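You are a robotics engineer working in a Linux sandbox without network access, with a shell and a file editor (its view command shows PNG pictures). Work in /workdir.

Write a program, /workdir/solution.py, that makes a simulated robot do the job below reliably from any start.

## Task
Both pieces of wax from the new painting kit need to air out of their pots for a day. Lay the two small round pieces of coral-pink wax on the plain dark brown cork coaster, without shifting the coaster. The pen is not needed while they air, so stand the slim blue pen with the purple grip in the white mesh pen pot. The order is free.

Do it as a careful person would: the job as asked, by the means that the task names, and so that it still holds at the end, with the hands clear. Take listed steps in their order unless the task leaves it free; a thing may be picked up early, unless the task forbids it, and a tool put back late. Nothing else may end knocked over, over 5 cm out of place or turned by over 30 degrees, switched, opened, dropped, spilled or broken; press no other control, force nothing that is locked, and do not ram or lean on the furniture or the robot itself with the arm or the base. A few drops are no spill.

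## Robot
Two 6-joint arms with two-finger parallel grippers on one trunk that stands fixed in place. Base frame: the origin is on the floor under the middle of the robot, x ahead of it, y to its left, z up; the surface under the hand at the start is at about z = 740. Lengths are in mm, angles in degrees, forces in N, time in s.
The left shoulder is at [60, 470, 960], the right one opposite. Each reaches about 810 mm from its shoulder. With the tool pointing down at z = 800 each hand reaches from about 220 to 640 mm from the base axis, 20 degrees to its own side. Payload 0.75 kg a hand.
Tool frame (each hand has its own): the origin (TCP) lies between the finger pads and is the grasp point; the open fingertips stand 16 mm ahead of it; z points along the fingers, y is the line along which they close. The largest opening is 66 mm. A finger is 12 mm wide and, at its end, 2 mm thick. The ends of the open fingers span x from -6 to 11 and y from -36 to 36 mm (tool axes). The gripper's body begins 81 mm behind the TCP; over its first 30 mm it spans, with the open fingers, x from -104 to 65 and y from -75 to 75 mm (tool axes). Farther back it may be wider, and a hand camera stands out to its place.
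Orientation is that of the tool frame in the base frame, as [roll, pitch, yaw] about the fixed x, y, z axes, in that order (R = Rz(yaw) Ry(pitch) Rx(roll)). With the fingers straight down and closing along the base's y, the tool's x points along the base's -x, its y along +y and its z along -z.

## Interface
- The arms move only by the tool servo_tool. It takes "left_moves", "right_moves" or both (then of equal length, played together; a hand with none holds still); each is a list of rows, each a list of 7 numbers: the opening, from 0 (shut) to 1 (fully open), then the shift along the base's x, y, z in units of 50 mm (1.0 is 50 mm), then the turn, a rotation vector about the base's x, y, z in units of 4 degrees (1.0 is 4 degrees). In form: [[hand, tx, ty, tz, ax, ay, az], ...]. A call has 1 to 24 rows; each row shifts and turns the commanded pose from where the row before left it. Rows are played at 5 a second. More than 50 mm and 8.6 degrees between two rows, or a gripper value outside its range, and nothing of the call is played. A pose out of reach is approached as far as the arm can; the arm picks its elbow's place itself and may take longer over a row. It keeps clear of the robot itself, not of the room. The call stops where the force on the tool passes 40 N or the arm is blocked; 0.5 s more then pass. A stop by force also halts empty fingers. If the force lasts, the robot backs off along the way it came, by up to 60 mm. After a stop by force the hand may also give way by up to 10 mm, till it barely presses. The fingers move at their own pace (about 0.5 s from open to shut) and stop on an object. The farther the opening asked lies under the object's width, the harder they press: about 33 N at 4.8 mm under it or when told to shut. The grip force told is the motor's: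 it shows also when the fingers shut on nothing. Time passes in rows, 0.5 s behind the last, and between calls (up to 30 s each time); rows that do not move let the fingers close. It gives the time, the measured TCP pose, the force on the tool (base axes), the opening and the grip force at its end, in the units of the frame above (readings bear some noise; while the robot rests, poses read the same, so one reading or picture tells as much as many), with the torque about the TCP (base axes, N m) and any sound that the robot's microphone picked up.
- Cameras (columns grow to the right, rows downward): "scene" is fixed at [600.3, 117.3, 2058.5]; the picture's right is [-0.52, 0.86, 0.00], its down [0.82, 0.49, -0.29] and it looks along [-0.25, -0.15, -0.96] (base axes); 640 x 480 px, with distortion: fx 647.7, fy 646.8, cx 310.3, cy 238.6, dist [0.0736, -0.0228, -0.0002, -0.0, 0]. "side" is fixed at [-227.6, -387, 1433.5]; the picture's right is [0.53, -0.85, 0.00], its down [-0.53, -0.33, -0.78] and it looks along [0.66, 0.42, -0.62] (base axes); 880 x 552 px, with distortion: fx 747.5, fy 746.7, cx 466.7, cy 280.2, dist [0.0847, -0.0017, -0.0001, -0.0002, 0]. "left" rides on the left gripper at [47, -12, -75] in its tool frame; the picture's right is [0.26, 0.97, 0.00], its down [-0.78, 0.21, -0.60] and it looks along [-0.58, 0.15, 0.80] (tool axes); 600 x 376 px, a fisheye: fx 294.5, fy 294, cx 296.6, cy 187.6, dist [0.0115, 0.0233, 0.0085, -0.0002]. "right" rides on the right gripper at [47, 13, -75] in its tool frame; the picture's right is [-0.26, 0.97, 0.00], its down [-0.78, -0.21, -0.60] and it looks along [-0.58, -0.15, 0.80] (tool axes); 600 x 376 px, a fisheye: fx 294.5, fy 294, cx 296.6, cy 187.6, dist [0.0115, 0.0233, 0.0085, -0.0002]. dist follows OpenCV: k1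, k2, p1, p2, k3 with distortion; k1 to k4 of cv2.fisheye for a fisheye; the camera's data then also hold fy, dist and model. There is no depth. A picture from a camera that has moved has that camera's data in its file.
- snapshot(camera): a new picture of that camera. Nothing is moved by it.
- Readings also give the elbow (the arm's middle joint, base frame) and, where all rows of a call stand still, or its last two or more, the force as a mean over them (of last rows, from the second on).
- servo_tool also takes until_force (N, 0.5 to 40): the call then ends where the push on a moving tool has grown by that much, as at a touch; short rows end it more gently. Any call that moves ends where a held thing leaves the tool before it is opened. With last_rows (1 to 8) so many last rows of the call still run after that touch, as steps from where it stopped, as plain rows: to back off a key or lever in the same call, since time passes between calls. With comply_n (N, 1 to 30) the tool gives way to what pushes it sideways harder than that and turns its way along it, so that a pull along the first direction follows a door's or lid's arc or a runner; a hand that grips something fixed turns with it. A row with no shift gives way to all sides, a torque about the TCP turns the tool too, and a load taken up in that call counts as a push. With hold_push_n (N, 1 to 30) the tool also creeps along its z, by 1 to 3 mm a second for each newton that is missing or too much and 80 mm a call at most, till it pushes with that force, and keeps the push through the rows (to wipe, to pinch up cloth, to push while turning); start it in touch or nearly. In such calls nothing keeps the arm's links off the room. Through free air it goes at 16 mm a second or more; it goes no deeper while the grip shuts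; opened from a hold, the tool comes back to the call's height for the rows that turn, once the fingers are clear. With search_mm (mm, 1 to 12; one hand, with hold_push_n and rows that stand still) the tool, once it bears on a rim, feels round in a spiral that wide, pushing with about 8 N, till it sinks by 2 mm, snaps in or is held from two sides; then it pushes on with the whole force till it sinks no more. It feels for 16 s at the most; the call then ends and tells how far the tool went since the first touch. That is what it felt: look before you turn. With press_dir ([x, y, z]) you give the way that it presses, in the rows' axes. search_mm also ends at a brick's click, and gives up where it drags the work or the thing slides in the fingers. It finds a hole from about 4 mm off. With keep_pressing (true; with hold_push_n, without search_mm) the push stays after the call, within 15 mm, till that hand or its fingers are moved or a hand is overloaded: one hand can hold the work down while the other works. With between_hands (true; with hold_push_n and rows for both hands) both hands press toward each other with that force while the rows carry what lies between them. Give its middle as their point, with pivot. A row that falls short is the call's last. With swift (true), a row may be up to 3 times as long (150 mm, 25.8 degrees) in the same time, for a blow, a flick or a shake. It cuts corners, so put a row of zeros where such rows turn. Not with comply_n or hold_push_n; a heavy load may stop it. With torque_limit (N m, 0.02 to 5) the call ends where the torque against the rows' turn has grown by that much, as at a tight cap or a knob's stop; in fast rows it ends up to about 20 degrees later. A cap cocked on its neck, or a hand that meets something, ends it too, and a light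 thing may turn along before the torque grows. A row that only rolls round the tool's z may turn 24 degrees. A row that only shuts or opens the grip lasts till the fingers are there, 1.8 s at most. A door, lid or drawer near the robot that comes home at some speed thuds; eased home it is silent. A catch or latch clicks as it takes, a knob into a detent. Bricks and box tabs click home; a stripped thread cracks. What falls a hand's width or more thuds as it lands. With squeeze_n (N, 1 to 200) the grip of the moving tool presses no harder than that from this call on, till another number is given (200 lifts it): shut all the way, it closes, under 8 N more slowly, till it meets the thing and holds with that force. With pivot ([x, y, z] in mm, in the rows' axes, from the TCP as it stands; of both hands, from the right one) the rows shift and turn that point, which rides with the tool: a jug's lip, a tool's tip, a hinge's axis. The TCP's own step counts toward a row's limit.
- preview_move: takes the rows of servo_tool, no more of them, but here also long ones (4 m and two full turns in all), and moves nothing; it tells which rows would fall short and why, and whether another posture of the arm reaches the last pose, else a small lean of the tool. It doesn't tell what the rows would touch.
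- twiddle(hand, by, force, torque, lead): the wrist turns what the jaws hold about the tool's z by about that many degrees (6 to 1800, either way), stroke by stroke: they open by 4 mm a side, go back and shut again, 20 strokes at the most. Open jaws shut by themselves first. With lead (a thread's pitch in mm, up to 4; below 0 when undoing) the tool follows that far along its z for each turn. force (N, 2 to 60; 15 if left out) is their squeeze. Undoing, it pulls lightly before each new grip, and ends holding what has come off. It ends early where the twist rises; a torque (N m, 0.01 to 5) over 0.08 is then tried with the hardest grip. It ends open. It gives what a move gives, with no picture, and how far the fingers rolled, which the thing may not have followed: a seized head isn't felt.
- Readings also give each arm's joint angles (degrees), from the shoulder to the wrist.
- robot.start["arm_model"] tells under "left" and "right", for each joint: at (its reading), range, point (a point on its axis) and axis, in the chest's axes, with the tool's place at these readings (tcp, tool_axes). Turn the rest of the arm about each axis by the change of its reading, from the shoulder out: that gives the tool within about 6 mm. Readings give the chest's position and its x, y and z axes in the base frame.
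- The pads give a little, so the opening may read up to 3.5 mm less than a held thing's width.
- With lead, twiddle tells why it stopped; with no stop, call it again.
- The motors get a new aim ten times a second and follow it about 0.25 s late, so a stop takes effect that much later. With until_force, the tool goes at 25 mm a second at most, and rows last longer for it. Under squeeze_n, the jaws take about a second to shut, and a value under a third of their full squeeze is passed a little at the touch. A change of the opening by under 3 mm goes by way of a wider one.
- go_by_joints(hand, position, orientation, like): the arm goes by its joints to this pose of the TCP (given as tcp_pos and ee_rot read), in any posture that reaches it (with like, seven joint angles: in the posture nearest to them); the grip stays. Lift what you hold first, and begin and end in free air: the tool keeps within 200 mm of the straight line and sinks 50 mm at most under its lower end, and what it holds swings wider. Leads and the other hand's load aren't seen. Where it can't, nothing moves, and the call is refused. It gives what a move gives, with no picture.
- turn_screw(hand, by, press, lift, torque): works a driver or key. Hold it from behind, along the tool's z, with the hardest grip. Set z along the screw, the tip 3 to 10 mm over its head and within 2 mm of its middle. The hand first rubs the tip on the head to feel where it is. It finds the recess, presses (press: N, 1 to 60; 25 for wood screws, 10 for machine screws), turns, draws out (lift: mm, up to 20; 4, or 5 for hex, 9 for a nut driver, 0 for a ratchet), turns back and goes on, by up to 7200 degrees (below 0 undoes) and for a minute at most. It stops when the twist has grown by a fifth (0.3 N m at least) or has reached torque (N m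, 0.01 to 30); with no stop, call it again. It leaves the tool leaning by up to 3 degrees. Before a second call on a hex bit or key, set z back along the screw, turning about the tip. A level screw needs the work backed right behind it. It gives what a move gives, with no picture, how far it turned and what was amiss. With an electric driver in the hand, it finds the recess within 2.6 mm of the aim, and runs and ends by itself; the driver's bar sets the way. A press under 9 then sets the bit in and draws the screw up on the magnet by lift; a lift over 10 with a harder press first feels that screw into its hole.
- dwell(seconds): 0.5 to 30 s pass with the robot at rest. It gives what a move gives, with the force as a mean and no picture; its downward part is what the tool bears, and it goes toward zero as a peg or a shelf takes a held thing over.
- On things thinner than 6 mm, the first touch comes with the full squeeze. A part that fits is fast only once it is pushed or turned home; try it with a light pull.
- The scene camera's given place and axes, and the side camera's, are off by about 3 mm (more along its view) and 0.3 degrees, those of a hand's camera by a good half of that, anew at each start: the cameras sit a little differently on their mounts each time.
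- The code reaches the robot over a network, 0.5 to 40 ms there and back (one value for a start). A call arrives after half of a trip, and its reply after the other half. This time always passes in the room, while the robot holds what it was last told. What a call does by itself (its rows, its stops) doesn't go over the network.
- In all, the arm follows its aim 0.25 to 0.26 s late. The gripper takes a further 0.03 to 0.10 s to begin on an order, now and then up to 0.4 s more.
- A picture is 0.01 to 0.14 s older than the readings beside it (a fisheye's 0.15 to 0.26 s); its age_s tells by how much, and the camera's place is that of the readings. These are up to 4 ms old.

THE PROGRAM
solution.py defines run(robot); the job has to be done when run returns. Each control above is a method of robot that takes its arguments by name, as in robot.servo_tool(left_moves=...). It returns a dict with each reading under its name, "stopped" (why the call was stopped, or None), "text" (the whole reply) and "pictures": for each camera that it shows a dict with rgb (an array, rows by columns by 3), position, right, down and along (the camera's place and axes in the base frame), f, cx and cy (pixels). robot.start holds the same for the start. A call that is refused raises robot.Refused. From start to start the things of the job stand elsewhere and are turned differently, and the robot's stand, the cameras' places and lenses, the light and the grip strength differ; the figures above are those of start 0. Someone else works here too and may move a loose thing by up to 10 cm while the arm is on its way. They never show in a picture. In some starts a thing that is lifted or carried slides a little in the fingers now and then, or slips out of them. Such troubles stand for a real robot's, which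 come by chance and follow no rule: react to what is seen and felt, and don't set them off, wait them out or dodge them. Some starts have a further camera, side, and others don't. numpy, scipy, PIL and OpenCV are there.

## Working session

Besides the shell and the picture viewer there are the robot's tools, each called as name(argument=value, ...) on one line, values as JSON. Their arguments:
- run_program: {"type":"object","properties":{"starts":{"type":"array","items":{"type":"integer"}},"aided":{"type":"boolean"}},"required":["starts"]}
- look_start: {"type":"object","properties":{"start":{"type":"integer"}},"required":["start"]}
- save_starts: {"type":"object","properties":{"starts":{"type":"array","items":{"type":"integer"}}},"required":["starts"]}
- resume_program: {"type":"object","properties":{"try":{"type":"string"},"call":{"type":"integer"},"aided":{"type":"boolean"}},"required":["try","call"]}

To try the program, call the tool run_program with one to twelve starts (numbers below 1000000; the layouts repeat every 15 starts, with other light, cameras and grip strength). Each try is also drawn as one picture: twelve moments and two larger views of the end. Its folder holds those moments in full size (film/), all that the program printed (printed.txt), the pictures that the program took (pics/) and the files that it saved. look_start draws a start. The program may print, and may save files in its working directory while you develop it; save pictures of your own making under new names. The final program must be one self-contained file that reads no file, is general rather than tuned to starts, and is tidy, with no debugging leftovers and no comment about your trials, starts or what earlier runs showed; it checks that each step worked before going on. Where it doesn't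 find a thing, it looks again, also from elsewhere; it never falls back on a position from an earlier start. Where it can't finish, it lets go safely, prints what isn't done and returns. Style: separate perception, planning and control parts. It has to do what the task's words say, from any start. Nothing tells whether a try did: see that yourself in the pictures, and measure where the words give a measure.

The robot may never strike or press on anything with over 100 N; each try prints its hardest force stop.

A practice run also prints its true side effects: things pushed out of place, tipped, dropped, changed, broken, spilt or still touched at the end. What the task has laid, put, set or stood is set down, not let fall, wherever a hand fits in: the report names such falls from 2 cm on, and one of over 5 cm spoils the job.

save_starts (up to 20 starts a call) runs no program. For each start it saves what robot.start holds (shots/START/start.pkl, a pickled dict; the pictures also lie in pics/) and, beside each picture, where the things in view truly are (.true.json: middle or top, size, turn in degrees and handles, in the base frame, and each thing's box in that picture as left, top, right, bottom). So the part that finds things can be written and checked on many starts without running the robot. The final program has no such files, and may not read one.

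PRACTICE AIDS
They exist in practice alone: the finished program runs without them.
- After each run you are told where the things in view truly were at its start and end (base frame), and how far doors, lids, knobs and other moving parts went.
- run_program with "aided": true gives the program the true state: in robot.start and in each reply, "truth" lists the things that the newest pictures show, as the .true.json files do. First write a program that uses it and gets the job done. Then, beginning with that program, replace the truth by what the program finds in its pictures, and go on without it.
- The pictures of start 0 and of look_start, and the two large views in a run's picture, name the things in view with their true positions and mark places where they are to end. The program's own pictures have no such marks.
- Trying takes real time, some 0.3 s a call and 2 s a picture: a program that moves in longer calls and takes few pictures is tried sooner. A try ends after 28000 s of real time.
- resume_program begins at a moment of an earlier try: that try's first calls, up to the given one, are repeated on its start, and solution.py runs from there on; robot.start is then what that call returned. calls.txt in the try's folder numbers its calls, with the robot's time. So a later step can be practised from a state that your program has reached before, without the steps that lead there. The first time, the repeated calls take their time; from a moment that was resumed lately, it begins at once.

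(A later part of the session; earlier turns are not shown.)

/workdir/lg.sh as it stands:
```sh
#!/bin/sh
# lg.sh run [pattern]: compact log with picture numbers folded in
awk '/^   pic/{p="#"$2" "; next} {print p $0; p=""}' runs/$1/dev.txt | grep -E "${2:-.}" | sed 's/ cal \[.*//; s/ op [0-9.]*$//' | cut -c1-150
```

```bash
cd /workdir && cat src/2_planning.py
```

```text
# ================================================================ planning

PLATFORM_EDGE, PLATFORM_TOP = 190.0, 785.0
TALLEST_CLUTTER = 40.0
WAX_LEANS = (0.0, 8.0, 16.0, 24.0, 32.0)
YAW_OFFSETS = np.arange(-90.0, 91.0, 15.0)
PEN_LEANS = (-30.0, -24.0, -17.0, -10.0)
PEN_TILT = 19.0


class Grip(NamedTuple):
    """How to take a thing and to let it go."""
    opening: float  # as the fingers come down round it
    leeway: tuple  # how far they may be off: along their faces, across them, and in height
    force: float
    widths: tuple  # between which the opening shows that it is held
    release: float  # the opening that frees it


WAX_GRIP = Grip(46.0, (3.5, 7.0, 5.5), 15.0, (19.0, 28.0), 36.0)
PEN_GRIP = Grip(36.0, (4.0, 6.0, 5.5), 30.0, (4.0, 16.0), 24.0)


def tool_axes(yaw, lean):
    """Fingers down but leaning toward yaw; the hand's camera is on the side away from yaw."""
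    return turn("z", yaw) @ turn("y", 180.0 - lean)


def hand_points(opening):
    """Points on the outside of the fingers, and on the underside of the gripper's body."""
    fingers = [(x, side * (opening / 2 + 2 + 0.45 * back), 16 - back) for back in range(0, 81, 5)
               for x in (-3 - 0.2 * back, 7 + 0.29 * back) for side in (-1, 1)]
    rail = itertools.product((-30, 30), (-75, -38, 0, 38, 75), [-81])
    mounts = itertools.product((-104, -68, 65), (-30, 0, 30), [-81])
    return np.array([*fingers, *rail, *mounts], float)


class Arm:
    """An arm's kinematics.

    A posture is the waist's angle, the wrist's place out from and above the shoulder,
    and the roll, bend and roll of the wrist.
    """

    WRIST_AXES = np.array([[0.0, 0.0, -1.0], [0.0, 1.0, 0.0], [1.0, 0.0, 0.0]])

    def __init__(self, start, side):
        model = start["arm_model"][side]
        shoulder, elbow, wrist = (np.array(model["point"][joint]) for joint in (1, 3, 5))
        self.side, self.shoulder = side, shoulder + start["chest position"]
        self.upper, self.fore, self.hand = np.linalg.norm(np.diff([shoulder, elbow, wrist, model["tcp"]], axis=0), axis=1)
        self.longest = self.upper + self.fore - 16.0
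        self.outward = np.sign(self.shoulder[1])
        self.rest = Pose(self.shoulder + [240.0, 0.0, 40.0], tool_axes(0.0, 0.0))

    def waist(self, pose):
        return bearing(pose.at([0.0, 0.0, -self.hand]) - self.shoulder)

    def forearm(self, waist, out, up):
        span = np.hypot(out, up)
        cosine = (self.fore ** 2 + span ** 2 - self.upper ** 2) / (2 * self.fore * span)
        return turn("z", waist) @ turn("y", np.degrees(np.arccos(min(cosine, 1.0)) - np.arctan2(up, out)))

    def posture(self, pose):
        x, y, up = pose.at([0.0, 0.0, -self.hand]) - self.shoulder
        placed = bearing([x, y]), np.hypot(x, y), up
        wrist = self.forearm(*placed).T @ pose.axes @ self.WRIST_AXES
        return np.append(placed, Rotation.from_matrix(wrist).as_euler("XYX", degrees=True))

    def pose(self, posture):
        waist, out, up = posture[:3]
        axes = self.forearm(waist, out, up) @ turn("XYX", posture[3:]) @ self.WRIST_AXES.T
        return Pose(self.shoulder + out * direction(waist) + up * UP + self.hand * axes[:, 2], axes)

    def within_reach(self, pose):
        """The pose, drawn toward the shoulder at its own height as far as the arm needs."""
        waist, out, up = self.posture(pose)[:3]
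        return pose.moved(-max(0.0, out - np.sqrt(max(self.longest ** 2 - up ** 2, 0.0))) * direction(waist))

    def strain(self, pose):
        """How awkward a pose is for the arm; infinite if it can't be held."""
        _, out, up, twist, bend, roll = self.posture(pose)
        span = np.hypot(out, up)
        if not (230 < span < self.longest + 0.1 and 14 < bend < 118 and abs(twist) < 125 and abs(roll) < 162):
            return np.inf
        return ((max(0.0, span - 530) / 22) ** 2 + (max(0.0, 38 - bend) / 10) ** 2
                + (twist / 60) ** 2 + (roll / 90) ** 2)

    def line(self, start, goal):
        """Closely spaced poses on a straight way."""
        shift, rotation = start.way_to(goal)
        return [self.within_reach(start.moved(part * shift, part * rotation)) for part in np.linspace(0, 1, 41)]

    def swing(self, start, goal):
        """Closely spaced poses on a way through the postures between two, which doesn't sag."""
        postures = np.linspace(self.posture(start), self.posture(goal), 121)
        floors = np.linspace(start.place[2], goal.place[2], len(postures))
        poses = [self.pose(posture) for posture in postures]
        return [self.within_reach(pose.moved(max(0.0, floor - pose.place[2]) * UP))
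                for pose, floor in zip(poses, floors)]

    def raised_by_shoulder(self, pose, height):
        """The pose that results when the shoulder joint alone lifts or lowers the tool a little."""
        outward = direction(self.waist(pose))
        lever = pose.place - self.shoulder
        rotation = np.degrees(height / (lever @ outward)) * np.cross(outward, UP)
        return pose.moved(turn_matrix(rotation) @ lever - lever, rotation)


@dataclass
class Approach:
    """A way for the hand to come down on a point.

    Point and yaw are given in an anchor's frame. The load, if any, is the place
    in the tool frame that is to meet the point instead of the fingertips.
    """
    arm: Arm
    anchor: Sighting
    point: np.ndarray
    yaw: float
    lean: float
    cost: float = np.inf
    load: np.ndarray = None

    def pose(self, height, seen=None):
        """The tool's pose with the fingertips or the load so high over the point, which stays in view."""
        anchor = seen or self.anchor
        yaw = anchor.heading + self.yaw
        axes = tool_axes(yaw, self.lean)
        if self.load is None:
            toe = axes @ (FINGERTIP.mean(0) + [0.12 * self.lean, 0.0, 0.0])
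            toe[2] = (FINGERTIP @ axes[2]).min()
        else:
            toe = axes @ self.load
        back = max(height - 15.0, 0.0) * np.tan(np.radians(max(self.lean, 0.0))) * direction(yaw)
        return Pose(anchor.pose.at(self.point) - toe + height * UP - back, axes)

    def like(self, other):
        return (self.arm is other.arm and apart(self.pose(0).place, other.pose(0).place) < 15
                and np.linalg.norm(self.pose(0).way_to(other.pose(0))[1]) < 20)


@dataclass
class Insertion:
    """A way to bring the pen into the pot; foot is the station of the end that goes down."""
    arm: Arm
    pot: Sighting
    yaw: float
    foot: float
    cost: float = np.inf

    def lookout(self):
        """A pose from which the hand's camera sees the pot beside the held pen."""
        behind = turn("z", self.yaw) @ [-76.0, 55.0 * self.arm.outward, POT_HEIGHT + 125.0]
        return Pose(self.pot.place + behind, tool_axes(self.yaw, 25.0))

    def pose(self, height, held, seen=None):
        """The tool's pose with the foot of the held pen so high over the table, its top tilted from the hand."""
        foot, middle = (held.at([s, 0.0, PEN_AXIS_HEIGHT + PEN_SLOPE * s]) for s in (self.foot, 0.0))
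        axes = tool_axes(self.yaw, bearing((foot - middle)[[2, 0]]) - PEN_TILT)
        back = 16.0 * max(0.0, 1 - height / POT_HEIGHT) * direction(self.yaw)
        return Pose((seen or self.pot).place + height * UP - back - axes @ foot, axes)

    def lowest(self, held):
        """The least height of the foot at which the opened fingers still clear the rim."""
        points = self.pose(POT_FLOOR, held).at(hand_points(PEN_GRIP.release)) - self.pot.place
        over_rim = np.abs(np.hypot(points[:, 0], points[:, 1]) - POT_RADIUS) < 5.0
        return POT_FLOOR + np.max(POT_HEIGHT + 4.0 - points[over_rim, 2], initial=0.0)


class Step(NamedTuple):
    """One thing to be taken up and brought somewhere."""
    take: Approach
    bring: object

    @property
    def cost(self):
        return self.take.cost + self.bring.cost


def cheapest(options):
    best = min(filter(None, options), key=lambda option: option.cost, default=None)
    return best if best and np.isfinite(best.cost) else None


class Planner:
    """Chooses arm, yaw and lean for each step on a mapped table, avoiding what has failed before."""

    def __init__(self, arms, table, failed):
        self.arms, self.table, self.failed = arms, table, failed

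    def steps(self):
        """The steps that can be done now, the awkward piece of wax first and the pen last."""
        table = self.table
        waxes = [self.wax_step(wax) for wax in table.waxes if table.coaster and not table.laid(wax)]
        pens = [self.pen_step()] if table.pen and table.pot else []
        return sorted(filter(None, waxes), key=lambda step: -step.cost) + list(filter(None, pens))

    def crowding(self, points, room):
        """How near points of the hand come to other things; infinite if they would hit one."""
        gaps = [np.maximum(points[:, 0] - PLATFORM_EDGE, points[:, 2] - PLATFORM_TOP)]
        if self.table.pot:
            top = TABLE_Z + (PEN_BACK - PEN_TIP if self.table.pen_in_pot else POT_HEIGHT)
            gaps.append(np.maximum(apart(points, self.table.pot.place) - POT_RADIUS, points[:, 2] - top))
        gap = np.min(gaps)
        if gap < 8.0:
            return np.inf
        heights = points[:, 2] - TABLE_Z
        likely_hit = np.interp(heights, [12.0, 20.0, TALLEST_CLUTTER + 10], [1.0, 0.2, 0.0])
        return (max(0.0, 35.0 - gap) / 8) ** 2 + np.max(likely_hit * (np.maximum(10.0 - room(points), 0) / 2) ** 2)

    def rated(self, approach, opening, room):
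        low, high = approach.pose(0.0), approach.arm.within_reach(approach.pose(60.0))
        cost = max(approach.arm.strain(low), approach.arm.strain(high))
        if np.isfinite(cost):
            points = hand_points(opening)
            cost += self.crowding(np.concatenate([low.at(points), high.at(points)]), room)
            cost += 4.0 * sum(approach.like(other) for other in self.failed)
        return replace(approach, cost=cost)

    def round_approach(self, arm, anchor, points, lean, opening, room):
        """The best approach to any of some points, where the yaw is free."""
        radial = bearing(anchor.place - arm.shoulder)
        best = cheapest(self.rated(Approach(arm, anchor, point, radial + offset, lean), opening, room)
                        for point in points for offset in YAW_OFFSETS)
        return best and replace(best, cost=best.cost + (lean / 14) ** 2)

    def coaster_spots(self, wax):
        """Where on the coaster a piece may go so that both have room."""
        coaster = self.table.coaster
        on_top = COASTER_HEIGHT * UP
        for other in self.table.waxes:
            offset = self.table.from_coaster(other)
            if other is not wax and offset < COASTER_RADIUS:
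                out = min((COASTER_RADIUS + WAX_RADIUS - offset) / 2, COASTER_RADIUS - WAX_RADIUS - 2)
                return [on_top + out * direction(bearing(coaster.place - other.place))]
        return [on_top + (COASTER_RADIUS + WAX_RADIUS) / 3 * direction(angle) for angle in range(0, 360, 45)]

    def wax_step(self, wax):
        """Carry a piece to the coaster or, if no arm reaches both, to a bare spot between the arms."""
        coaster = self.table.coaster
        room, spots = self.table.room(without=[wax, coaster]), self.coaster_spots(wax)
        around = room if wax.place[2] > TABLE_Z else self.table.room(without=[wax])
        ways = list(itertools.product(self.arms, WAX_LEANS))
        takes = [self.round_approach(arm, wax, [np.zeros(3)], lean, WAX_GRIP.opening, around) for arm, lean in ways]
        brings = [self.round_approach(arm, coaster, spots, lean, WAX_GRIP.release, room) for arm, lean in ways]
        direct = cheapest(Step(take, bring) for take, bring in zip(takes, brings) if take and bring)
        take = cheapest(takes)
        if direct or not take or not any(brings):
            return direct
        between = self.table.GRID[(np.abs(self.table.GRID[..., 1]) < 60) & (np.abs(self.table.GRID[..., 0] - 330) < 60)]
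        spot = Sighting("spot", np.append(between[around(between).argmax()], TABLE_Z))
        bring = self.round_approach(take.arm, spot, [np.zeros(3)], take.lean, WAX_GRIP.release, around)
        return bring and Step(take, bring)

    def pen_step(self):
        """Take the pen near one end, with the fingers leaning toward the other, which will go down."""
        pen, pot = self.table.pen, self.table.pot
        room = self.table.room(without=[pen])
        holds = (-25.0, PEN_BACK, 180.0, 0.0), (41.0, PEN_TIP, 0.0, 1.5)
        steps = []
        for arm, (station, foot, yaw, dislike), lean in itertools.product(self.arms, holds, PEN_LEANS):
            take = self.rated(Approach(arm, pen, np.array([station, 0.0, 0.0]), yaw, lean), PEN_GRIP.opening, room)
            take.cost += dislike + ((lean - PEN_LEANS[0]) / 9) ** 2
            held = pen.pose.inside(take.pose(0.0))
            radial = bearing(pot.place - arm.shoulder)
            for offset in YAW_OFFSETS:
                bring = Insertion(arm, pot, radial + offset, foot)
                poses = bring.lookout(), bring.pose(POT_HEIGHT + 25.0, held), bring.pose(POT_FLOOR, held)
                bring.cost = max(arm.strain(arm.within_reach(poses[0])), *map(arm.strain, poses[1:]))
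                steps.append(Step(take, bring))
        return cheapest(steps)


def lookouts(arms, table):
    """Poses from which the hands' cameras search the table, those nearest the pot first."""
    poses = [(arm, Pose(arm.shoulder + out * direction(-arm.outward * angle) + 70.0 * UP,
                        tool_axes(-arm.outward * angle, 12.0)))
             for arm in arms for angle in (15.0, 50.0) for out in (320.0, 520.0)]
    return sorted(poses, key=lambda way: apart(way[1].place, table.pot.place) if table.pot else 0.0)
```

```bash
cd /workdir && cat src/3_control.py
```

```text
# ================================================================= control

ROW_SHIFT, ROW_TURN, ROWS_PER_CALL = 30.0, 6.0, 24
CREEP, TOUCH_FORCE = 1.5, 3.5


class Hand:
    """Moves one soft arm to true poses, and feels and looks with it."""

    def __init__(self, robot, arm):
        self.robot, self.arm, self.side = robot, arm, arm.side
        self.reading = robot.start
        self.command, self.lag = self.read_pose, (np.zeros(3), np.zeros(3))
        self.calibration = Calibration(arm.waist)
        self.friction = []
        self.asked_opening, self.grip, self.held = FULL_OPENING, None, None

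    @property
    def read_pose(self):
        return Pose(np.array(self.reading[f"{self.side}_tcp_pos"]), turn("xyz", self.reading[f"{self.side}_ee_rot"]))

    @property
    def pose(self):
        return self.calibration.true(self.read_pose)

    @property
    def opening(self):
        return self.reading[f"{self.side}_opening"]

    @property
    def push(self):
        return self.reading[f"{self.side}_force"][2]

    def play(self, poses, **options):
        """Command one pose a row; a stop, or the loss of what is held, is a setback."""
        for first in range(0, len(poses), ROWS_PER_CALL):
            way = [self.command, *poses[first:first + ROWS_PER_CALL]]
            steps = (before.way_to(after) for before, after in zip(way, way[1:]))
            rows = [[self.asked_opening / FULL_OPENING, *(shift / 50).tolist(), *(rotation / 4).tolist()]
                    for shift, rotation in steps]
            try:
                self.reading = self.robot.servo_tool(**{f"{self.side}_moves": rows}, **options)
            except self.robot.Refused as refusal:
                raise Setback(f"a move was refused: {refusal}") from refusal
            stopped = self.reading["stopped"]
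            self.command = self.read_pose if stopped else way[-1]
            if self.grip and self.opening < self.grip.widths[0]:
                self.grip = None
                raise Setback("what was held has left the fingers")
            if stopped:
                raise Setback(stopped)

    def follow(self, way):
        """Play a closely spaced way in rows of even length, and come to rest."""
        steps = [before.way_to(after) for before, after in zip(way, way[1:])]
        lengths = np.cumsum([0.0] + [max(np.linalg.norm(shift) / ROW_SHIFT, np.linalg.norm(rotation) / ROW_TURN)
                                     for shift, rotation in steps])
        ends = np.searchsorted(lengths, np.linspace(0, lengths[-1], int(lengths[-1]) + 2)[1:-1])
        self.play([way[end] for end in ends] + [way[-1]] * 2)

    def command_for(self, goal):
        return self.arm.within_reach(self.calibration.read(goal).moved(*self.lag))

    def swing(self, goal):
        self.follow(self.arm.swing(self.command, self.command_for(goal)))

    def move(self, goal):
        self.follow(self.arm.line(self.command, self.command_for(goal)))

    def descend(self, goal):
        """Move down, and note how the tool trails its command, as it will on the rest of the way down."""
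        self.move(goal)
        self.lag = self.read_pose.way_to(self.command)
        self.friction = [*self.friction[-2:], self.push]

    def rise_to(self, z):
        if z > self.pose.place[2]:
            self.move(self.pose.moved((z - self.pose.place[2]) * UP))

    def creep(self, goal, before, beyond=0.0, step=CREEP):
        """Creep down from before a goal to beyond it, unless the tool is borne up; whether it is.

        The shoulder alone moves, so the other joints' friction neither feigns a touch nor drags the tool.
        """
        self.descend(self.arm.raised_by_shoulder(goal, before))
        heights = [self.pose.place[2]]
        while heights[-1] > goal.place[2] - beyond + step / 2:
            self.play([self.arm.raised_by_shoulder(self.command, -step)])
            heights.append(self.pose.place[2])
            stalled = len(heights) > 2 and heights[-3] - heights[-1] < 0.7 * step
            if stalled and self.push > np.median(self.friction) + TOUCH_FORCE:
                return True
        return False

    def ease_off(self, gap):
        """Rise from a touch by a small gap, by the shoulder alone."""
        start = self.read_pose.place[2]
        for step in [7.0] + [CREEP] * 25:
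            self.play([self.arm.raised_by_shoulder(self.command, step)])
            if self.read_pose.place[2] - start >= gap:
                return
        raise Setback("the hand doesn't come free")

    def open(self, opening):
        self.asked_opening, self.grip = opening, None
        self.play([self.command] * 2)

    def close(self, grip, thing, point):
        """Grip a thing at a point of it, and note its pose in the tool frame."""
        held = thing.pose.inside(self.pose)
        self.held = held.moved([0.0, -held.at(point)[1], 0.0])
        self.asked_opening = 0.0
        self.play([self.command] * 3, squeeze_n=grip.force)
        if not grip.widths[0] <= self.opening <= grip.widths[1]:
            width = self.opening
            self.open(grip.opening)
            raise Setback(f"the fingers shut to {width:.0f} mm")
        self.grip = grip

    def view(self):
        view = take_view(self.robot, self.side)
        view.correct(self.read_pose, self.pose)
        return view

    def calibrate(self, landmarks):
        """Find the hand's true pose anew from the mapped things in its view."""
        self.calibration = Calibration(self.arm.waist)
        view = self.view()
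        for within in (60.0, 25.0):
            before = self.pose
            sightings = [(mapped, find_near(view, mapped, within + mapped.doubt)) for mapped in landmarks]
            self.calibration.pairs = []
            self.calibration.refine(self.read_pose, view, [pair for pair in sightings if pair[1]])
            view.correct(before, self.pose)

    def sight(self, view, mapped, within):
        """Where a mapped thing is seen from this hand, which also refines the calibration; None if it isn't."""
        seen = find_near(view, mapped, within + mapped.doubt)
        if seen is None:
            return None
        in_tool = seen.pose.inside(self.pose)
        self.calibration.refine(self.read_pose, view, [(mapped, seen)])
        pose = in_tool.riding_on(self.pose)
        return replace(seen, place=pose.place, heading=bearing(pose.axes[:, 0]) if seen.kind == "pen" else 0.0)


def take_view(robot, camera):
    return View(robot.snapshot(camera=camera)["pictures"][camera])
```

```bash
cd /workdir && cat src/4_job.py; cat dev.py
```

```text
# ================================================================= the job

MOST_STEPS, MOST_SETBACKS = 20, 7
LOOKOUT_HEIGHT, CARRY_HEIGHT = 220.0, 60.0
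SAFE_Z = TABLE_Z + 235.0


def survey(robot, hands):
    """Map the table from overhead; look from elsewhere for whatever doesn't show there."""
    table = Table(take_view(robot, "scene"))
    if not table.complete:
        table = Table(take_view(robot, "scene"))
    if not table.complete and "side" in robot.start["pictures"]:
        table.add(take_view(robot, "side"), doubt=8.0)
    for arm, pose in lookouts(hands, table):
        if table.complete:
            break
        hand = hands[arm]
        try:
            hand.swing(pose)
            hand.calibrate(table.landmarks)
            table.add(hand.view(), doubt=20.0)
        except Setback as setback:
            print(f"The search was cut short: {setback}")
        park(hand)
    return table


def look_at(hand, anchor):
    return anchor if anchor.kind == "spot" else hand.sight(hand.view(), anchor, 30.0)


def close_in(hand, approach, heights, seen=None):
    """Come down in stages, aiming anew at each on what the hand's camera shows; the last sighting."""
    sightings = [True]
    for height in heights:
        hand.descend(approach.pose(height, seen))
        sightings.append(look_at(hand, approach.anchor))
        if not any(sightings[-2:]):
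            raise Setback(f"the {approach.anchor.kind} is not where it was")
        seen = sightings[-1] or seen
    return seen


def take(hand, table, approach, grip):
    """Close the fingers on a lying thing, with their tips just off the table."""
    hand.open(grip.opening)
    hand.swing(approach.pose(LOOKOUT_HEIGHT))
    hand.calibrate(table.landmarks)
    seen, drift = None, np.zeros(3)
    for _ in range(3):
        seen = close_in(hand, approach, (100.0, 50.0, 22.0), seen)
        touched = hand.creep(approach.pose(2.0, seen).moved(-drift), before=7.0, beyond=9.0)
        if touched:
            hand.ease_off(0.7)
        seen = look_at(hand, approach.anchor) or seen
        miss = hand.pose.place - approach.pose(2.0, seen).place
        if touched and np.all(np.abs(turn("z", -seen.heading - approach.yaw) @ miss) < grip.leeway):
            hand.close(grip, seen, approach.point)
            return
        drift[:2] += np.clip(0.6 * miss[:2], -3.0, 3.0)
        hand.move(approach.pose(140.0, seen))
    raise Setback(f"the fingers don't get round the {approach.anchor.kind}")


def carry_height(table, hand, goal):
    """Low, so that a slip does no harm, unless the pot is by the way."""
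    if table.pot is None:
        return CARRY_HEIGHT
    way = np.array([pose.place for pose in hand.arm.swing(hand.pose, hand.arm.within_reach(goal))])
    return CARRY_HEIGHT if apart(way, table.pot.place).min() > POT_RADIUS + 110 else CARRY_HEIGHT + POT_HEIGHT


def set_down(hand, approach, height):
    """Carry what is held at a height to a point, lower it onto that, and let go."""
    hand.rise_to(approach.pose(height).place[2])
    hand.swing(approach.pose(height))
    seen = close_in(hand, approach, (CARRY_HEIGHT - 20.0, 24.0), look_at(hand, approach.anchor))
    if hand.creep(approach.pose(1.0, seen), before=11.0):
        hand.ease_off(0.3)
    hand.open(hand.grip.release)


def lay_wax(hand, table, step):
    take(hand, table, step.take, WAX_GRIP)
    approach = replace(step.bring, load=hand.held.place)
    set_down(hand, approach, carry_height(table, hand, approach.pose(CARRY_HEIGHT)))


def stand_pen(hand, table, step):
    take(hand, table, step.take, PEN_GRIP)
    insertion = step.bring
    hand.rise_to(SAFE_Z)
    hand.swing(insertion.lookout())
    view = hand.view()
    held = find_held_pen(view, hand.pose, hand.held)
    if held is None:
        raise Setback("the pen has turned in the fingers")
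    pot = hand.sight(view, insertion.pot, 30.0)
    if pot is None:
        raise Setback("the pot is not where it was")
    hand.move(insertion.pose(POT_HEIGHT + 50.0, held, pot))
    hand.descend(insertion.pose(POT_HEIGHT + 30.0, held, pot))
    if hand.creep(insertion.pose(POT_HEIGHT - 14.0, held, pot), before=28.0, step=4.0):
        raise Setback("the pen has met the rim")
    hand.descend(insertion.pose(45.0, held, pot))
    if hand.creep(insertion.pose(insertion.lowest(held), held, pot), before=12.0):
        hand.ease_off(0.7)
    hand.open(PEN_GRIP.release)
    hand.move(hand.pose.moved(-45.0 * hand.pose.axes[:, 2] + 20.0 * UP))


def put_back(hand, table, step):
    """Lay whatever is still held where it came from."""
    for _ in range(3):
        if hand.grip is None:
            return
        origin = replace(step.take, anchor=replace(step.take.anchor, kind="spot"), load=hand.held.at(step.take.point))
        height = LOOKOUT_HEIGHT if hand.grip is PEN_GRIP else carry_height(table, hand, origin.pose(CARRY_HEIGHT))
        try:
            set_down(hand, origin, height)
        except Setback as setback:
            print(f"Putting it back was cut short: {setback}")


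def park(hand):
    """Take a hand up and out of the overhead camera's view."""
    for _ in range(3):
        try:
            hand.rise_to(SAFE_Z)
            hand.swing(hand.arm.rest)
            return
        except Setback as setback:
            print(f"Parking was cut short: {setback}")


def undone(table):
    laid = sum(table.laid(wax) for wax in table.waxes)
    return ([f"{WAX_COUNT - laid} of the wax pieces not seen on the coaster"] * (laid < WAX_COUNT)
            + ["the pen not seen in the pot"] * (not table.pen_in_pot))


def run(robot):
    arms = [Arm(robot.start, side) for side in ("left", "right")]
    hands = {arm: Hand(robot, arm) for arm in arms}
    for hand in hands.values():
        park(hand)
    table, failed = survey(robot, hands), []
    for _ in range(MOST_STEPS):
        steps = Planner(arms, table, failed).steps()
        if not steps or len(failed) >= MOST_SETBACKS:
            break
        step = steps[len(failed) // 2 % len(steps)]
        hand = hands[step.take.arm]
        try:
            (stand_pen if step.take.anchor is table.pen else lay_wax)(hand, table, step)
        except Setback as setback:
            print(f"Setback with the {step.take.anchor.kind}: {setback}")
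            failed.append(step.take)
            put_back(hand, table, step)
        park(hand)
        table = survey(robot, hands)
    print("Not done: " + "; ".join(undone(table)) if undone(table) else "Done.")


# ---- development logging ----
import pickle as _pk
_LOG = []
_run = run
def _fmt(v): return np.array2string(np.asarray(v, float), precision=1, suppress_small=True, separator=',').replace(' ', '')
_OUT = []
def _say(*a): _OUT.append(' '.join(str(x) for x in a))
def _wrap(cls, name, after):
    f = getattr(cls, name)
    def g(self, *a, **k):
        try:
            r = f(self, *a, **k)
        except Setback as e:
            _say(name, 'SETBACK', e); raise
        after(self, r, *a, **k)
        return r
    setattr(cls, name, g)
def _tup(r): return ' '.join(str(x) for x in r) if r else r
def _h(s): return f"{s.reading['clock']:.0f} {s.side[0]}"
def _mv(n):
    def after(s, r, goal):
        d, w = goal.way_to(s.pose)
        _say(_h(s), n, _fmt(goal.place), 'err', _fmt(d), _fmt(w), 'F', _fmt(s.reading[s.side + '_force']), 'op', s.opening)
    return after
_wrap(Hand, 'swing', _mv('swing')); _wrap(Hand, 'move', _mv('move'))
_wrap(Hand, 'creep', lambda s, r, *a, **k: _say(_h(s), 'creep', r, _fmt(s.pose.place), 'fric', _fmt(s.friction), 'dz', round(float(s.pose.place[2]-a[0].place[2]),1), 'tipz', round(float(s.pose.at(FINGERTIP)[:, 2].min()), 1), 'F', _fmt(s.reading[s.side + '_force'])))
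_wrap(Hand, 'ease_off', lambda s, r, *a: _say(_h(s), 'eased', _fmt(s.pose.place)))
_wrap(Hand, 'close', lambda s, r, *a: _say(_h(s), 'closed', s.opening, s.reading[s.side + '_finger_force'], _fmt(s.pose.place)))
_wrap(Hand, 'open', lambda s, r, *a: _say(_h(s), 'opened', s.opening, _fmt(s.pose.place)))
_wrap(Hand, 'calibrate', lambda s, r, *a: _say(_h(s), 'calib', _fmt(s.calibration.error), [p[3].kind for p in s.calibration.pairs]))
_wrap(Hand, 'sight', lambda s, r, v, m, w: _say(_h(s), 'sight', m.kind, _tup(r and (_fmt(r.place - m.place), round(float(r.heading - m.heading), 1), round(float(r.quality), 2), 'tool', _fmt(s.pose.local(r.place)))), 'cal', _fmt(s.calibration.error)))
_pl = Hand.play
def _play(s, poses, **k):
    try: _pl(s, poses, **k)
    finally: _LOG.append(('play', s.side, s.reading['clock'], s.command.place, s.read_pose.place, s.reading[s.side + '_force'], s.opening, s.reading['stopped']))
Hand.play = _play
_hv = Hand.view
def _view(s):
    v = _hv(s); _LOG[-1][2].update(side=s.side, read=tuple(s.read_pose), true=tuple(s.pose), holding=s.grip and tuple(s.grip)); return v
Hand.view = _view
def take_view(robot, camera):
    r = robot.snapshot(camera=camera); _LOG.append(('pic', camera, dict(picture=r['pictures'][camera]))); _say('   pic', sum(e[0] == 'pic' for e in _LOG) - 1, camera)
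    return View(r['pictures'][camera])
_fh = find_held_pen
def find_held_pen(view, tool, held):
    r = _fh(view, tool, held); _LOG[-1][2].update(held=tuple(held))
    _say('held pen', r and [_fmt(x) for x in held.way_to(r)]); return r
_sv = survey
def survey(robot, hands):
    t = _sv(robot, hands)
    _say('survey', *[f"{x.kind}{_fmt(x.place)}q{x.quality:.2f}" for x in t.landmarks + [t.pot] if x], t.pen and round(t.pen.heading), 'inpot', t.pen_in_pot); return t
_tk = take
def take(hand, table, a, grip):
    _say('TAKE', a.anchor.kind, hand.side, 'lean', a.lean, 'yaw', round(a.yaw + a.anchor.heading), _fmt(a.point), 'cost', round(a.cost, 1)); return _tk(hand, table, a, grip)
def run(robot):
    try: _run(robot)
    finally:
        open('dev.txt', 'w').write('\n'.join(_OUT) + '\n'); _pk.dump(_LOG, open('dev.pkl', 'wb'))
```

```bash
cd /workdir && ls runs; ./lg.sh 006_start2 . | head -90; cat runs/006_start2/printed.txt
```

```text
002_start0
003_start0
003_start10
003_start9
004_start0
004_start15
004_start9
005_start0
006_start1
006_start2
006_start3
006_start4
2 l swing [300.1,470.1,999.8] err [-0.9,1.7,0.3] [-0.4,0.6,0.] F [13.,-0.9,4.7]
6 r swing [300.1,-469.9,999.8] err [1.1,2.9,5.9] [0.8,0.6,0.1] F [13.4,0.8,4.1]
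#0 survey wax[330.4,-132.6,740.]q0.88 wax[371.9,300.2,740.]q0.84 coaster[409.,199.3,740.]q0.91 pen[342.6,-32.7,740.]q0.79 pot[478.,-113.5,740.]q0.58 -
TAKE wax left lean 24.0 yaw -81 [0.,0.,0.] cost 9.0
8 l opened 46.1 [298.9,472.3,999.3]
13 l swing [315.6,-40.5,977.5] err [-1.9,6.,-5.2] [0.5,1.1,0.1] F [-10.,19.9,-2.6]
#1 13 l calib [1.6,-0.,2.2,-0.2,-1.3,0.1] ['wax']
15 l move [324.1,-93.2,857.5] err [-2.4,6.4,-0.6] [0.2,1.,-0.1] F [-10.9,22.7,1.6]
#2 15 l sight wax [3.6,0.8,-0.8] 0.0 0.99 tool [6.,13.7,126.2]
16 l move [331.2,-114.4,806.6] err [-2.6,-0.8,-2.5] [0.,0.1,-0.] F [-14.7,25.8,3.3]
#3 16 l sight wax [1.8,0.2,1.] 0.0 0.97 tool [9.,4.8,63.9]
17 l move [331.4,-127.2,780.5] err [-0.3,-1.,-1.3] [-0.,-0.1,-0.2] F [-17.6,29.6,4.2]
#4 17 l sight wax [0.6,0.2,1.4] 0.0 0.94 tool [11.1,0.1,35.2]
18 l move [331.6,-132.2,767.9] err [-1.9,4.6,-1.5] [0.7,-0.1,-0.1] F [-15.,28.,5.4]
25 l touch True [331.1,-126.2,760.9] fric [3.3,4.2,5.4] dz 0.0 tipz 743.5 F [3.8,-5.,8.7]
32 l eased [331.2,-126.2,763.1]
#5 32 l sight wax [0.2,0.5,1.2] 0.0 0.9 tool [3.6,-1.2,21.7]
34 l closed 23.4 12.8 [330.9,-126.7,762.4]
move SETBACK what was held has left the fingers
38 l move [328.9,-123.,975.] err [-11.8,25.5,-24.1] [1.3,0.1,0.2] F [-0.4,2.5,-9.5]
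43 l swing [300.1,470.1,999.8] err [8.6,-10.4,8.5] [-0.1,-1.5,-0.3] F [14.,-0.8,2.2]
#6 survey wax[334.7,-147.8,740.]q0.88 wax[371.9,300.2,740.]q0.87 coaster[409.,199.5,740.]q0.91 pen[342.6,-32.7,740.]q0.78 pot[478.,-113.5,740.]q0.58 -
TAKE wax left lean 32.0 yaw -81 [0.,0.,0.] cost 13.5
45 l opened 46.4 [307.9,459.8,1007.9]
50 l swing [314.2,-17.7,977.3] err [7.5,-3.8,5.8] [-0.8,-1.1,0.4] F [-10.6,16.6,-3.1]
#7 50 l calib [-0.2,0.7,1.8,-0.2,-0.6,0.1] ['wax']
52 l move [325.8,-91.8,857.3] err [2.1,-3.6,4.5] [-1.,-1.1,0.4] F [-9.4,20.,2.]
#8 52 l sight wax [4.3,1.3,-2.2] -0.0 1.0 tool [28.,9.2,132.1]
53 l move [335.,-121.4,805.1] err [-0.9,-1.6,-1.5] [0.,-0.4,-0.2] F [-14.4,22.8,3.6]
#9 53 l sight wax [1.5,-0.3,1.] -0.0 1.0 tool [10.5,1.5,65.9]
54 l move [335.,-140.3,780.2] err [1.7,-1.2,-0.4] [0.2,0.,-0.2] F [-15.6,26.9,4.5]
#10 54 l sight wax [0.4,-0.2,1.5] -0.0 0.98 tool [13.8,-2.2,35.]
55 l move [335.4,-146.2,767.8] err [2.7,0.3,-0.5] [0.1,0.2,0.3] F [-17.,29.1,5.4]
62 l touch True [337.2,-145.7,761.5] fric [3.6,4.5,5.4] dz 0.7 tipz 744.2 F [-15.1,27.1,9.8]
78 l eased [337.3,-144.9,762.6]
#11 78 l sight wax [-0.1,0.5,1.2] -0.0 0.91 tool [9.6,-3.1,18.4]
80 l closed 24.3 13.3 [337.2,-145.1,762.3]
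82 l move [337.2,-145.1,923.7] err [-6.4,6.4,-31.] [2.3,1.3,0.4] F [5.1,-7.8,-6.4]
88 l swing [365.9,114.9,923.7] err [-0.2,-4.9,-11.5] [4.2,1.5,-0.4] F [11.2,-18.8,-3.4]
#12 88 l sight coaster [-0.9,8.2,-8.5] 0.0 0.77 tool [27.9,31.3,205.8]
90 l move [410.3,181.4,797.1] err [-0.1,-4.1,11.7] [2.6,0.2,0.] F [0.2,-1.9,5.4]
#13 90 l sight coaster [-8.6,4.1,-2.7] 0.0 0.61 tool [29.,23.1,67.8]
91 l move [408.7,185.1,787.] err [1.3,-2.6,-0.9] [0.7,-0.,-0.2] F [2.9,-4.2,4.9]
#14 91 l sight coaster [-8.,3.3,-1.5] 0.0 0.78 tool [17.8,20.9,45.6]
92 l move [415.6,185.1,776.2] err [0.1,-1.7,-0.8] [0.4,0.2,0.2] F [2.9,-4.7,5.7]
97 l touch False [414.8,188.3,765.7] fric [5.4,4.9,5.7] dz 0.6 tipz 748.5 F [3.5,-3.6,6.1]
98 l opened 36.2 [414.5,188.6,764.8]
101 l move [414.5,188.6,975.] err [0.7,0.3,-23.3] [2.4,1.8,0.2] F [-1.1,0.4,-9.5]
104 l swing [300.1,470.1,999.8] err [6.,2.2,-4.3] [-0.9,0.8,0.3] F [13.2,0.5,4.6]
#15 survey wax[423.3,190.4,745.]q0.96 wax[371.9,300.2,740.]q0.87 coaster[409.,199.2,740.]q0.81 pen[342.6,-32.7,740.]q0.78 pot[478.,-113.5,740.]q0.58 -
TAKE wax left lean 0.0 yaw -89 [0.,0.,0.] cost 0.6
106 l opened 46.4 [305.9,472.4,995.3]
110 l swing [371.9,298.2,976.] err [0.2,4.1,-3.] [-2.2,0.8,0.5] F [-12.4,6.2,-2.4]
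#16 110 l calib [3.6,2.3,0.6,2.7,-0.4,-1.] ['wax', 'wax', 'coaster', 'pen']
112 l move [371.9,298.2,856.] err [2.7,3.9,2.8] [-3.5,-0.4,0.3] F [3.1,-0.1,6.9]
#17 112 l sight wax [1.7,2.9,-0.] 0.0 0.98 tool [11.4,1.,119.1]
113 l move [373.7,301.1,806.] err [-1.6,-2.8,-2.1] [0.1,0.3,-0.1] F [1.9,1.1,6.4]
#18 113 l sight wax [1.1,1.7,1.3] 0.0 0.98 tool [5.,3.,62.2]
114 l move [373.,299.9,779.3] err [-0.6,-0.7,-0.7] [0.5,0.1,-0.2] F [-2.2,1.2,6.]
#19 114 l sight wax [0.9,0.8,0.9] 0.0 0.99 tool [1.9,1.3,37.3]
115 l move [376.2,297.1,766.] err [-1.6,-0.1,-0.5] [0.1,0.5,0.2] F [-6.1,1.,6.3]
121 l touch True [373.1,299.5,759.5] fric [6.4,6.,6.3] dz 0.6 tipz 743.5 F [-10.,5.1,11.7]
128 l eased [374.,299.7,760.2]
#20 128 l sight wax [0.8,-0.4,1.3] 0.0 0.99 tool [-0.1,-0.6,18.2]
130 l closed 24.6 16.6 [374.4,299.9,760.]
131 l move [374.4,299.9,823.2] err [-4.1,3.3,-13.] [0.7,2.,-0.3] F [-2.5,-0.6,-11.3]
134 l swing [393.1,209.,823.2] err [0.7,3.7,-1.] [1.7,-0.7,-0.3] F [-13.,10.2,1.1]
#21 134 l sight coaster [-0.1,3.,-0.9] -0.0 0.59 tool [-17.8,-6.,82.9]
135 l move [392.9,212.,802.3] err [3.9,-0.2,2.4] [1.4,-1.3,-0.2] F [3.7,-3.6,6.5]
#22 135 l sight coaster [0.,2.6,-0.1] -0.0 0.57 tool [-14.2,-6.,64.7]
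136 l move [393.1,211.6,787.1] err [0.6,-0.1,-0.3] [0.6,-0.1,0.1] F [2.8,-3.3,5.7]
#23 136 l sight coaster [0.4,1.4,0.2] -0.0 0.68 tool [-18.7,-4.2,46.5]
137 l move [397.3,207.4,775.4] err [-0.3,0.5,-0.4] [0.4,0.4,-0.1] F [-0.5,-0.4,5.7]
143 l touch False [393.2,210.7,765.] fric [6.5,5.7,5.7] dz 0.7 tipz 749.0 F [2.1,-1.9,7.7]
144 l opened 36.5 [392.7,211.4,764.]
146 l move [392.7,211.4,975.] err [-1.7,-0.8,-21.1] [1.2,2.2,0.3] F [-0.3,0.1,-9.7]
149 l swing [300.1,470.1,999.8] err [4.9,-2.,-3.8] [0.1,1.4,0.3] F [14.2,-0.6,2.2]
#24 survey wax[392.,212.9,745.]q0.98 wax[421.1,192.2,745.]q0.96 coaster[406.4,201.3,740.]q0.71 pen[342.6,-32.7,740.]q0.78 pot[478.,-113.5,740.]q0.58 -
TAKE pen right lean -24.0 yaw -89 [41.,0.,0.] cost 6.7
151 r opened 35.8 [299.,-467.5,1005.7]
155 r swing [343.3,-79.4,975.8] err [-3.7,-2.1,1.] [-1.2,-0.3,-0.1] F [-10.4,-13.9,-2.8]
#25 155 r calib [-3.4,1.3,2.4,0.7,1.,0.2] ['pen']
157 r move [343.3,-79.4,855.8] err [-1.3,0.7,9.7] [-0.8,-0.7,-0.8] F [3.1,2.3,6.7]
#26 157 r sight pen [-0.7,0.3,-2.5] 0.6 0.91 tool [-8.3,-2.6,137.6]
158 r move [343.1,-79.1,803.3] err [-2.,2.1,-2.] [0.4,-0.1,0.6] F [1.7,3.2,6.]
#27 158 r sight pen [-0.7,-0.5,-1.3] 0.7 0.79 tool [12.8,1.1,75.7]
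159 r move [343.2,-79.9,776.5] err [-0.1,0.7,-0.9] [-0.,0.2,-0.1] F [3.3,4.,5.1]
#28 159 r sight pen [-0.5,-0.2,0.1] 0.5 0.66 tool [27.7,-0.2,51.1]
160 r move [345.2,-77.5,765.] err [1.2,-0.8,-0.1] [0.,-0.,0.1] F [2.2,3.6,6.]
165 r touch True [344.9,-80.1,759.4] fric [6.,5.1,6.] dz 1.5 tipz 743.6 F [-0.5,0.5,10.]
Setback with the wax: what was held has left the fingers
Done.
```

```bash
cd /workdir && cat tr.py pv.py; ls runs/006_start2
```

```text
import sys,pickle,numpy as np,clean as S
np.set_printoptions(precision=1,suppress=True,linewidth=200)
L=pickle.load(open(sys.argv[1]+'/dev.pkl','rb'))
sp=[tuple(map(float,a.split('-'))) for a in sys.argv[2:]]
for e in L:
    if e[0]=='play' and any(a<=e[2]<=b for a,b in sp):
        _,side,t,c,p,F,op,st=e
        u=S.direction(S.bearing(p-[60,470 if side=='left' else -470,0])); W=np.array([u,np.cross(S.UP,u),S.UP])
        print(f'{t:.1f}',side[0],'r,z',np.array([np.hypot(*(p-[60,470 if side=='left' else -470,0])[:2]),p[2]]),'lag',W@(p-c),'F',W@F,op,st or '')
"""pv.py run cols scale idx... : montage of logged pictures, with colour-mask outlines"""
import sys,pickle,numpy as np,cv2,clean as S
def pics(run): return [e for e in pickle.load(open(run+'/dev.pkl','rb')) if e[0]=='pic']
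def view(e):
    v=S.View(e[2]['picture'])
    if 'read' in e[2]: v.correct(S.Pose(*e[2]['read']),S.Pose(*e[2]['true']))
    return v
def draw(e,label,masks=True):
    im=e[2]['picture']['rgb'][:,:,::-1].copy(); v=view(e)
    if masks:
      for k,c in(('coral',(0,255,0)),('cork',(255,255,0)),('purple',(0,255,255)),('blue',(0,0,255))):
        cs,_=cv2.findContours(v.masks[k].astype(np.uint8),cv2.RETR_LIST,cv2.CHAIN_APPROX_NONE); cv2.drawContours(im,[x for x in cs if len(x)>8],-1,c,1)
    cv2.putText(im,str(label),(5,im.shape[0]-8),0,0.7,(0,255,0),2); return im
def montage(ims,cols,sc,out='v/a.png'):
    ims=[cv2.resize(i,None,fx=sc,fy=sc,interpolation=cv2.INTER_AREA if sc<1 else cv2.INTER_CUBIC) for i in ims]
    h=max(i.shape[0] for i in ims);w=max(i.shape[1] for i in ims);M=np.zeros(((len(ims)+cols-1)//cols*h,cols*w,3),np.uint8)
    for k,im in enumerate(ims): M[k//cols*h:k//cols*h+im.shape[0],k%cols*w:k%cols*w+im.shape[1]]=im
    cv2.imwrite(out,M)
if __name__=='__main__':
    P=pics(sys.argv[1]); montage([draw(P[int(k)],k) for k in sys.argv[4:]],int(sys.argv[2]),float(sys.argv[3]))
calls.txt
dev.pkl
dev.txt
film
film.png
pics
printed.txt
solution.py
```

```bash
cd /workdir && python3 tr.py runs/006_start2 17-39 134-147; ./lg.sh 006_start2 . | tail -22
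```

```text
17.8 l r,z [656.9 766. ] lag [-5.8 -2.1 -5.9] F [-31.7  -1.4   5.4] 46.1 
18.5 l r,z [658.  766.5] lag [-4.3 -2.  -3.9] F [-13.7  -1.1   4.5] 46.1 
19.3 l r,z [658.8 766.6] lag [-3.  -1.1 -2.3] F [11.9 -0.1  3.6] 46.1 
20.2 l r,z [657.3 763.4] lag [-4.1 -1.3 -4. ] F [-19.9  -1.7   4.2] 46.1 
20.9 l r,z [657.2 763.3] lag [-3.8 -1.2 -2.6] F [-1.8 -2.1  3.4] 46.1 
21.7 l r,z [656.1 761.2] lag [-4.4 -1.  -3.2] F [13.1  0.8  3.3] 46.1 
22.4 l r,z [656.  760.5] lag [-4.1  0.  -2.4] F [-7.1 -1.8  3.4] 46.1 
23.1 l r,z [656.  760.5] lag [-3.6  0.  -0.9] F [-21.9  -1.3   5.2] 46.1 
23.9 l r,z [656.  760.5] lag [-3.2  0.   0.6] F [-7.9 -0.5  5.6] 46.1 
24.6 l r,z [656.1 760.5] lag [-2.6 -0.2  2.1] F [-33.   -2.6   7.2] 46.1 
25.4 l r,z [656.1 760.5] lag [-2.1 -0.1  3.6] F [6.2 1.2 8.7] 46.1 
26.1 l r,z [656.2 760.4] lag [-4.2 -0.1 -3.5] F [25.9  3.2  4.4] 46.1 
26.8 l r,z [656.  760.4] lag [-4.8 -0.2 -5. ] F [-25.8  -1.7   2.6] 46.1 
27.6 l r,z [655.9 760.5] lag [-5.3 -0.1 -6.4] F [-20.1  -1.4   3.4] 46.1 
28.3 l r,z [655.8 760.5] lag [-5.9 -0.3 -7.9] F [ 6.4 -0.7  1. ] 46.1 
29.0 l r,z [655.7 760.4] lag [-6.4 -0.4 -9.5] F [-19.5  -0.9   1. ] 46.1 
29.8 l r,z [655.8 760.4] lag [ -6.8  -0.3 -11. ] F [30.1  1.9  1.3] 46.1 
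30.5 l r,z [655.8 760.4] lag [ -7.2  -0.4 -12.5] F [-4.6 -0.2 -1.3] 46.1 
31.2 l r,z [655.8 760.5] lag [ -7.5  -0.2 -13.9] F [-6.6 -0.4 -1.1] 46.1 
32.0 l r,z [656.2 762.7] lag [ -7.7  -0.3 -13.2] F [-20.2  -1.3   0.5] 46.1 
34.4 l r,z [656.3 762.6] lag [ -7.5  -0.4 -13.3] F [10.8  0.3 -0.4] 23.4 
35.5 l r,z [652.1 786.2] lag [0. 0. 0.] F [-22.2  -1.9   2.3] 7.4 stopped in row 3 (left hand): the held thing left the tool; the commanded pose is now the measured one
37.7 l r,z [624.  951.1] lag [  2.    0.4 -30. ] F [-2.4  0.7 -9.5] 0.0 
134.1 l r,z [421.7 822.4] lag [-0.9 -1.7  4.9] F [-16.5   0.4   1.1] 24.6 
135.1 l r,z [424.5 804.9] lag [ 4.1 -3.   8.2] F [ 5.1 -0.7  6.5] 24.6 
136.1 l r,z [421.7 787.1] lag [ 4.3 -2.7  7.9] F [ 4.2 -1.   5.7] 24.6 
137.2 l r,z [426.4 775.4] lag [ 3.4 -2.5  7.5] F [-0.2 -0.6  5.7] 24.6 
137.9 l r,z [426.7 774.3] lag [ 4.3 -2.6  7.9] F [4.5 0.1 5.9] 24.6 
138.6 l r,z [425.8 771.9] lag [ 4.1 -2.7  7. ] F [-3.1 -0.6  3.9] 24.6 
139.4 l r,z [423.3 769.7] lag [ 2.4 -2.9  6.3] F [-7.4 -1.3  4.8] 24.6 
140.1 l r,z [423.4 769.6] lag [ 3.1 -2.6  7.7] F [3.7 0.  5.4] 24.6 
140.8 l r,z [423.6 768.9] lag [ 4.1 -2.4  8.5] F [ 4.8 -0.6  5.5] 24.6 
141.6 l r,z [422.7 767.6] lag [ 3.9 -2.7  8.7] F [ 4.6 -0.   6.4] 24.6 
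142.3 l r,z [421.8 765.6] lag [ 3.6 -2.3  8.2] F [ 2.6 -0.   5.1] 24.6 
143.0 l r,z [421.6 765.4] lag [ 4.2 -2.2  9.5] F [ 2.8 -0.3  7.7] 24.6 
144.2 l r,z [420.7 764.4] lag [ 3.3 -1.9  8.5] F [-0.5  0.7  7.5] 36.5 
146.5 l r,z [419.9 954.3] lag [  2.1  -4.1 -13.5] F [-0.3 -0.1 -9.7] 36.5 
#28 159 r sight pen [-0.5,-0.2,0.1] 0.5 0.66 tool [27.7,-0.2,51.1]
160 r move [345.2,-77.5,765.] err [1.2,-0.8,-0.1] [0.,-0.,0.1] F [2.2,3.6,6.]
165 r touch True [344.9,-80.1,759.4] fric [6.,5.1,6.] dz 1.5 tipz 743.6 F [-0.5,0.5,10.]
174 r eased [345.2,-81.2,760.2]
#29 174 r sight pen [-0.4,0.,0.6] 0.5 0.59 tool [36.5,-2.2,37.6]
175 r closed 6.4 32.7 [345.3,-80.6,760.6]
177 r move [345.3,-80.6,975.] err [-0.9,-3.3,-21.8] [-2.3,1.8,0.1] F [-0.9,-0.7,-10.1]
181 r swing [388.,-139.9,963.] err [2.9,-1.8,0.] [1.1,0.6,0.3] F [-0.7,-3.6,3.1]
#30 held pen ['[-0.1,2.3,3.7]', '[-2.7,3.5,0.]']
181 r sight pot [-1.9,1.6,6.9] 0.0 0.59 tool [23.,55.7,226.2]
183 r move [488.2,-119.4,1001.1] err [1.2,-3.6,-5.9] [0.2,1.5,1.] F [-11.2,-15.2,-1.6]
184 r move [488.2,-119.4,981.1] err [3.,-1.6,0.6] [0.9,1.,0.5] F [2.5,4.,6.2]
185 r move [486.3,-118.2,965.1] err [-0.9,0.1,0.6] [-0.,-0.,0.1] F [2.1,4.2,6.]
190 r touch False [484.3,-119.9,937.2] fric [6.,6.2,6.] dz 0.2 tipz 921.9 F [-5.1,-9.5,1.1]
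191 r move [480.1,-116.5,898.1] err [-1.2,0.4,-2.] [0.,-0.4,-0.2] F [2.7,3.7,5.]
192 r move [474.9,-112.4,869.1] err [-1.1,-0.3,0.3] [-0.2,0.3,-0.1] F [3.5,3.3,4.8]
198 r touch False [472.4,-115.,856.8] fric [6.,5.,4.8] dz -0.2 tipz 841.5 F [-1.9,-2.4,5.]
199 r opened 24.3 [472.3,-114.9,856.3]
200 r move [438.8,-103.2,904.] err [1.4,-3.6,-20.2] [-2.1,0.8,0.5] F [10.2,17.,-8.]
201 r move [440.2,-106.8,975.] err [-1.8,-1.8,-24.] [-2.3,1.4,0.9] F [-1.4,-2.2,-9.5]
205 r swing [300.1,-469.9,999.8] err [1.4,1.3,-2.1] [0.3,0.8,-0.1] F [13.2,0.3,4.6]
#31 survey wax[392.,212.9,745.]q0.98 wax[421.1,192.2,745.]q0.96 coaster[406.5,201.3,740.]q0.71 pot[478.,-113.5,740.]q0.56 None inpot True
```

```bash
cd /workdir && python3 pv.py runs/006_start2 3 0.75 0 4 5 11 12 13 14 22 23; sed -n 1,40p runs/006_start2/calls.txt | cut -c1-200
```

```text
1 2.4 s servo_tool
2 5.5 s servo_tool
3 5.6 s snapshot
4 8.1 s servo_tool
5 12.7 s servo_tool
6 12.7 s snapshot
7 14.6 s servo_tool
8 14.6 s snapshot
9 15.8 s servo_tool
10 15.8 s snapshot
11 16.8 s servo_tool
12 16.8 s snapshot
13 17.8 s servo_tool
14 18.5 s servo_tool
15 19.3 s servo_tool
16 20.2 s servo_tool
17 20.9 s servo_tool
18 21.7 s servo_tool
19 22.4 s servo_tool
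20 23.1 s servo_tool
21 23.9 s servo_tool
22 24.6 s servo_tool
23 25.4 s servo_tool
24 26.1 s servo_tool
25 26.8 s servo_tool
26 27.6 s servo_tool
27 28.3 s servo_tool
28 29.0 s servo_tool
29 29.8 s servo_tool
30 30.5 s servo_tool
31 31.2 s servo_tool
32 32.0 s servo_tool
33 32.0 s snapshot
34 34.4 s servo_tool
35 35.5 s servo_tool
36 37.7 s servo_tool
37 42.6 s servo_tool
38 42.7 s snapshot
39 45.4 s servo_tool
40 49.8 s servo_tool
```

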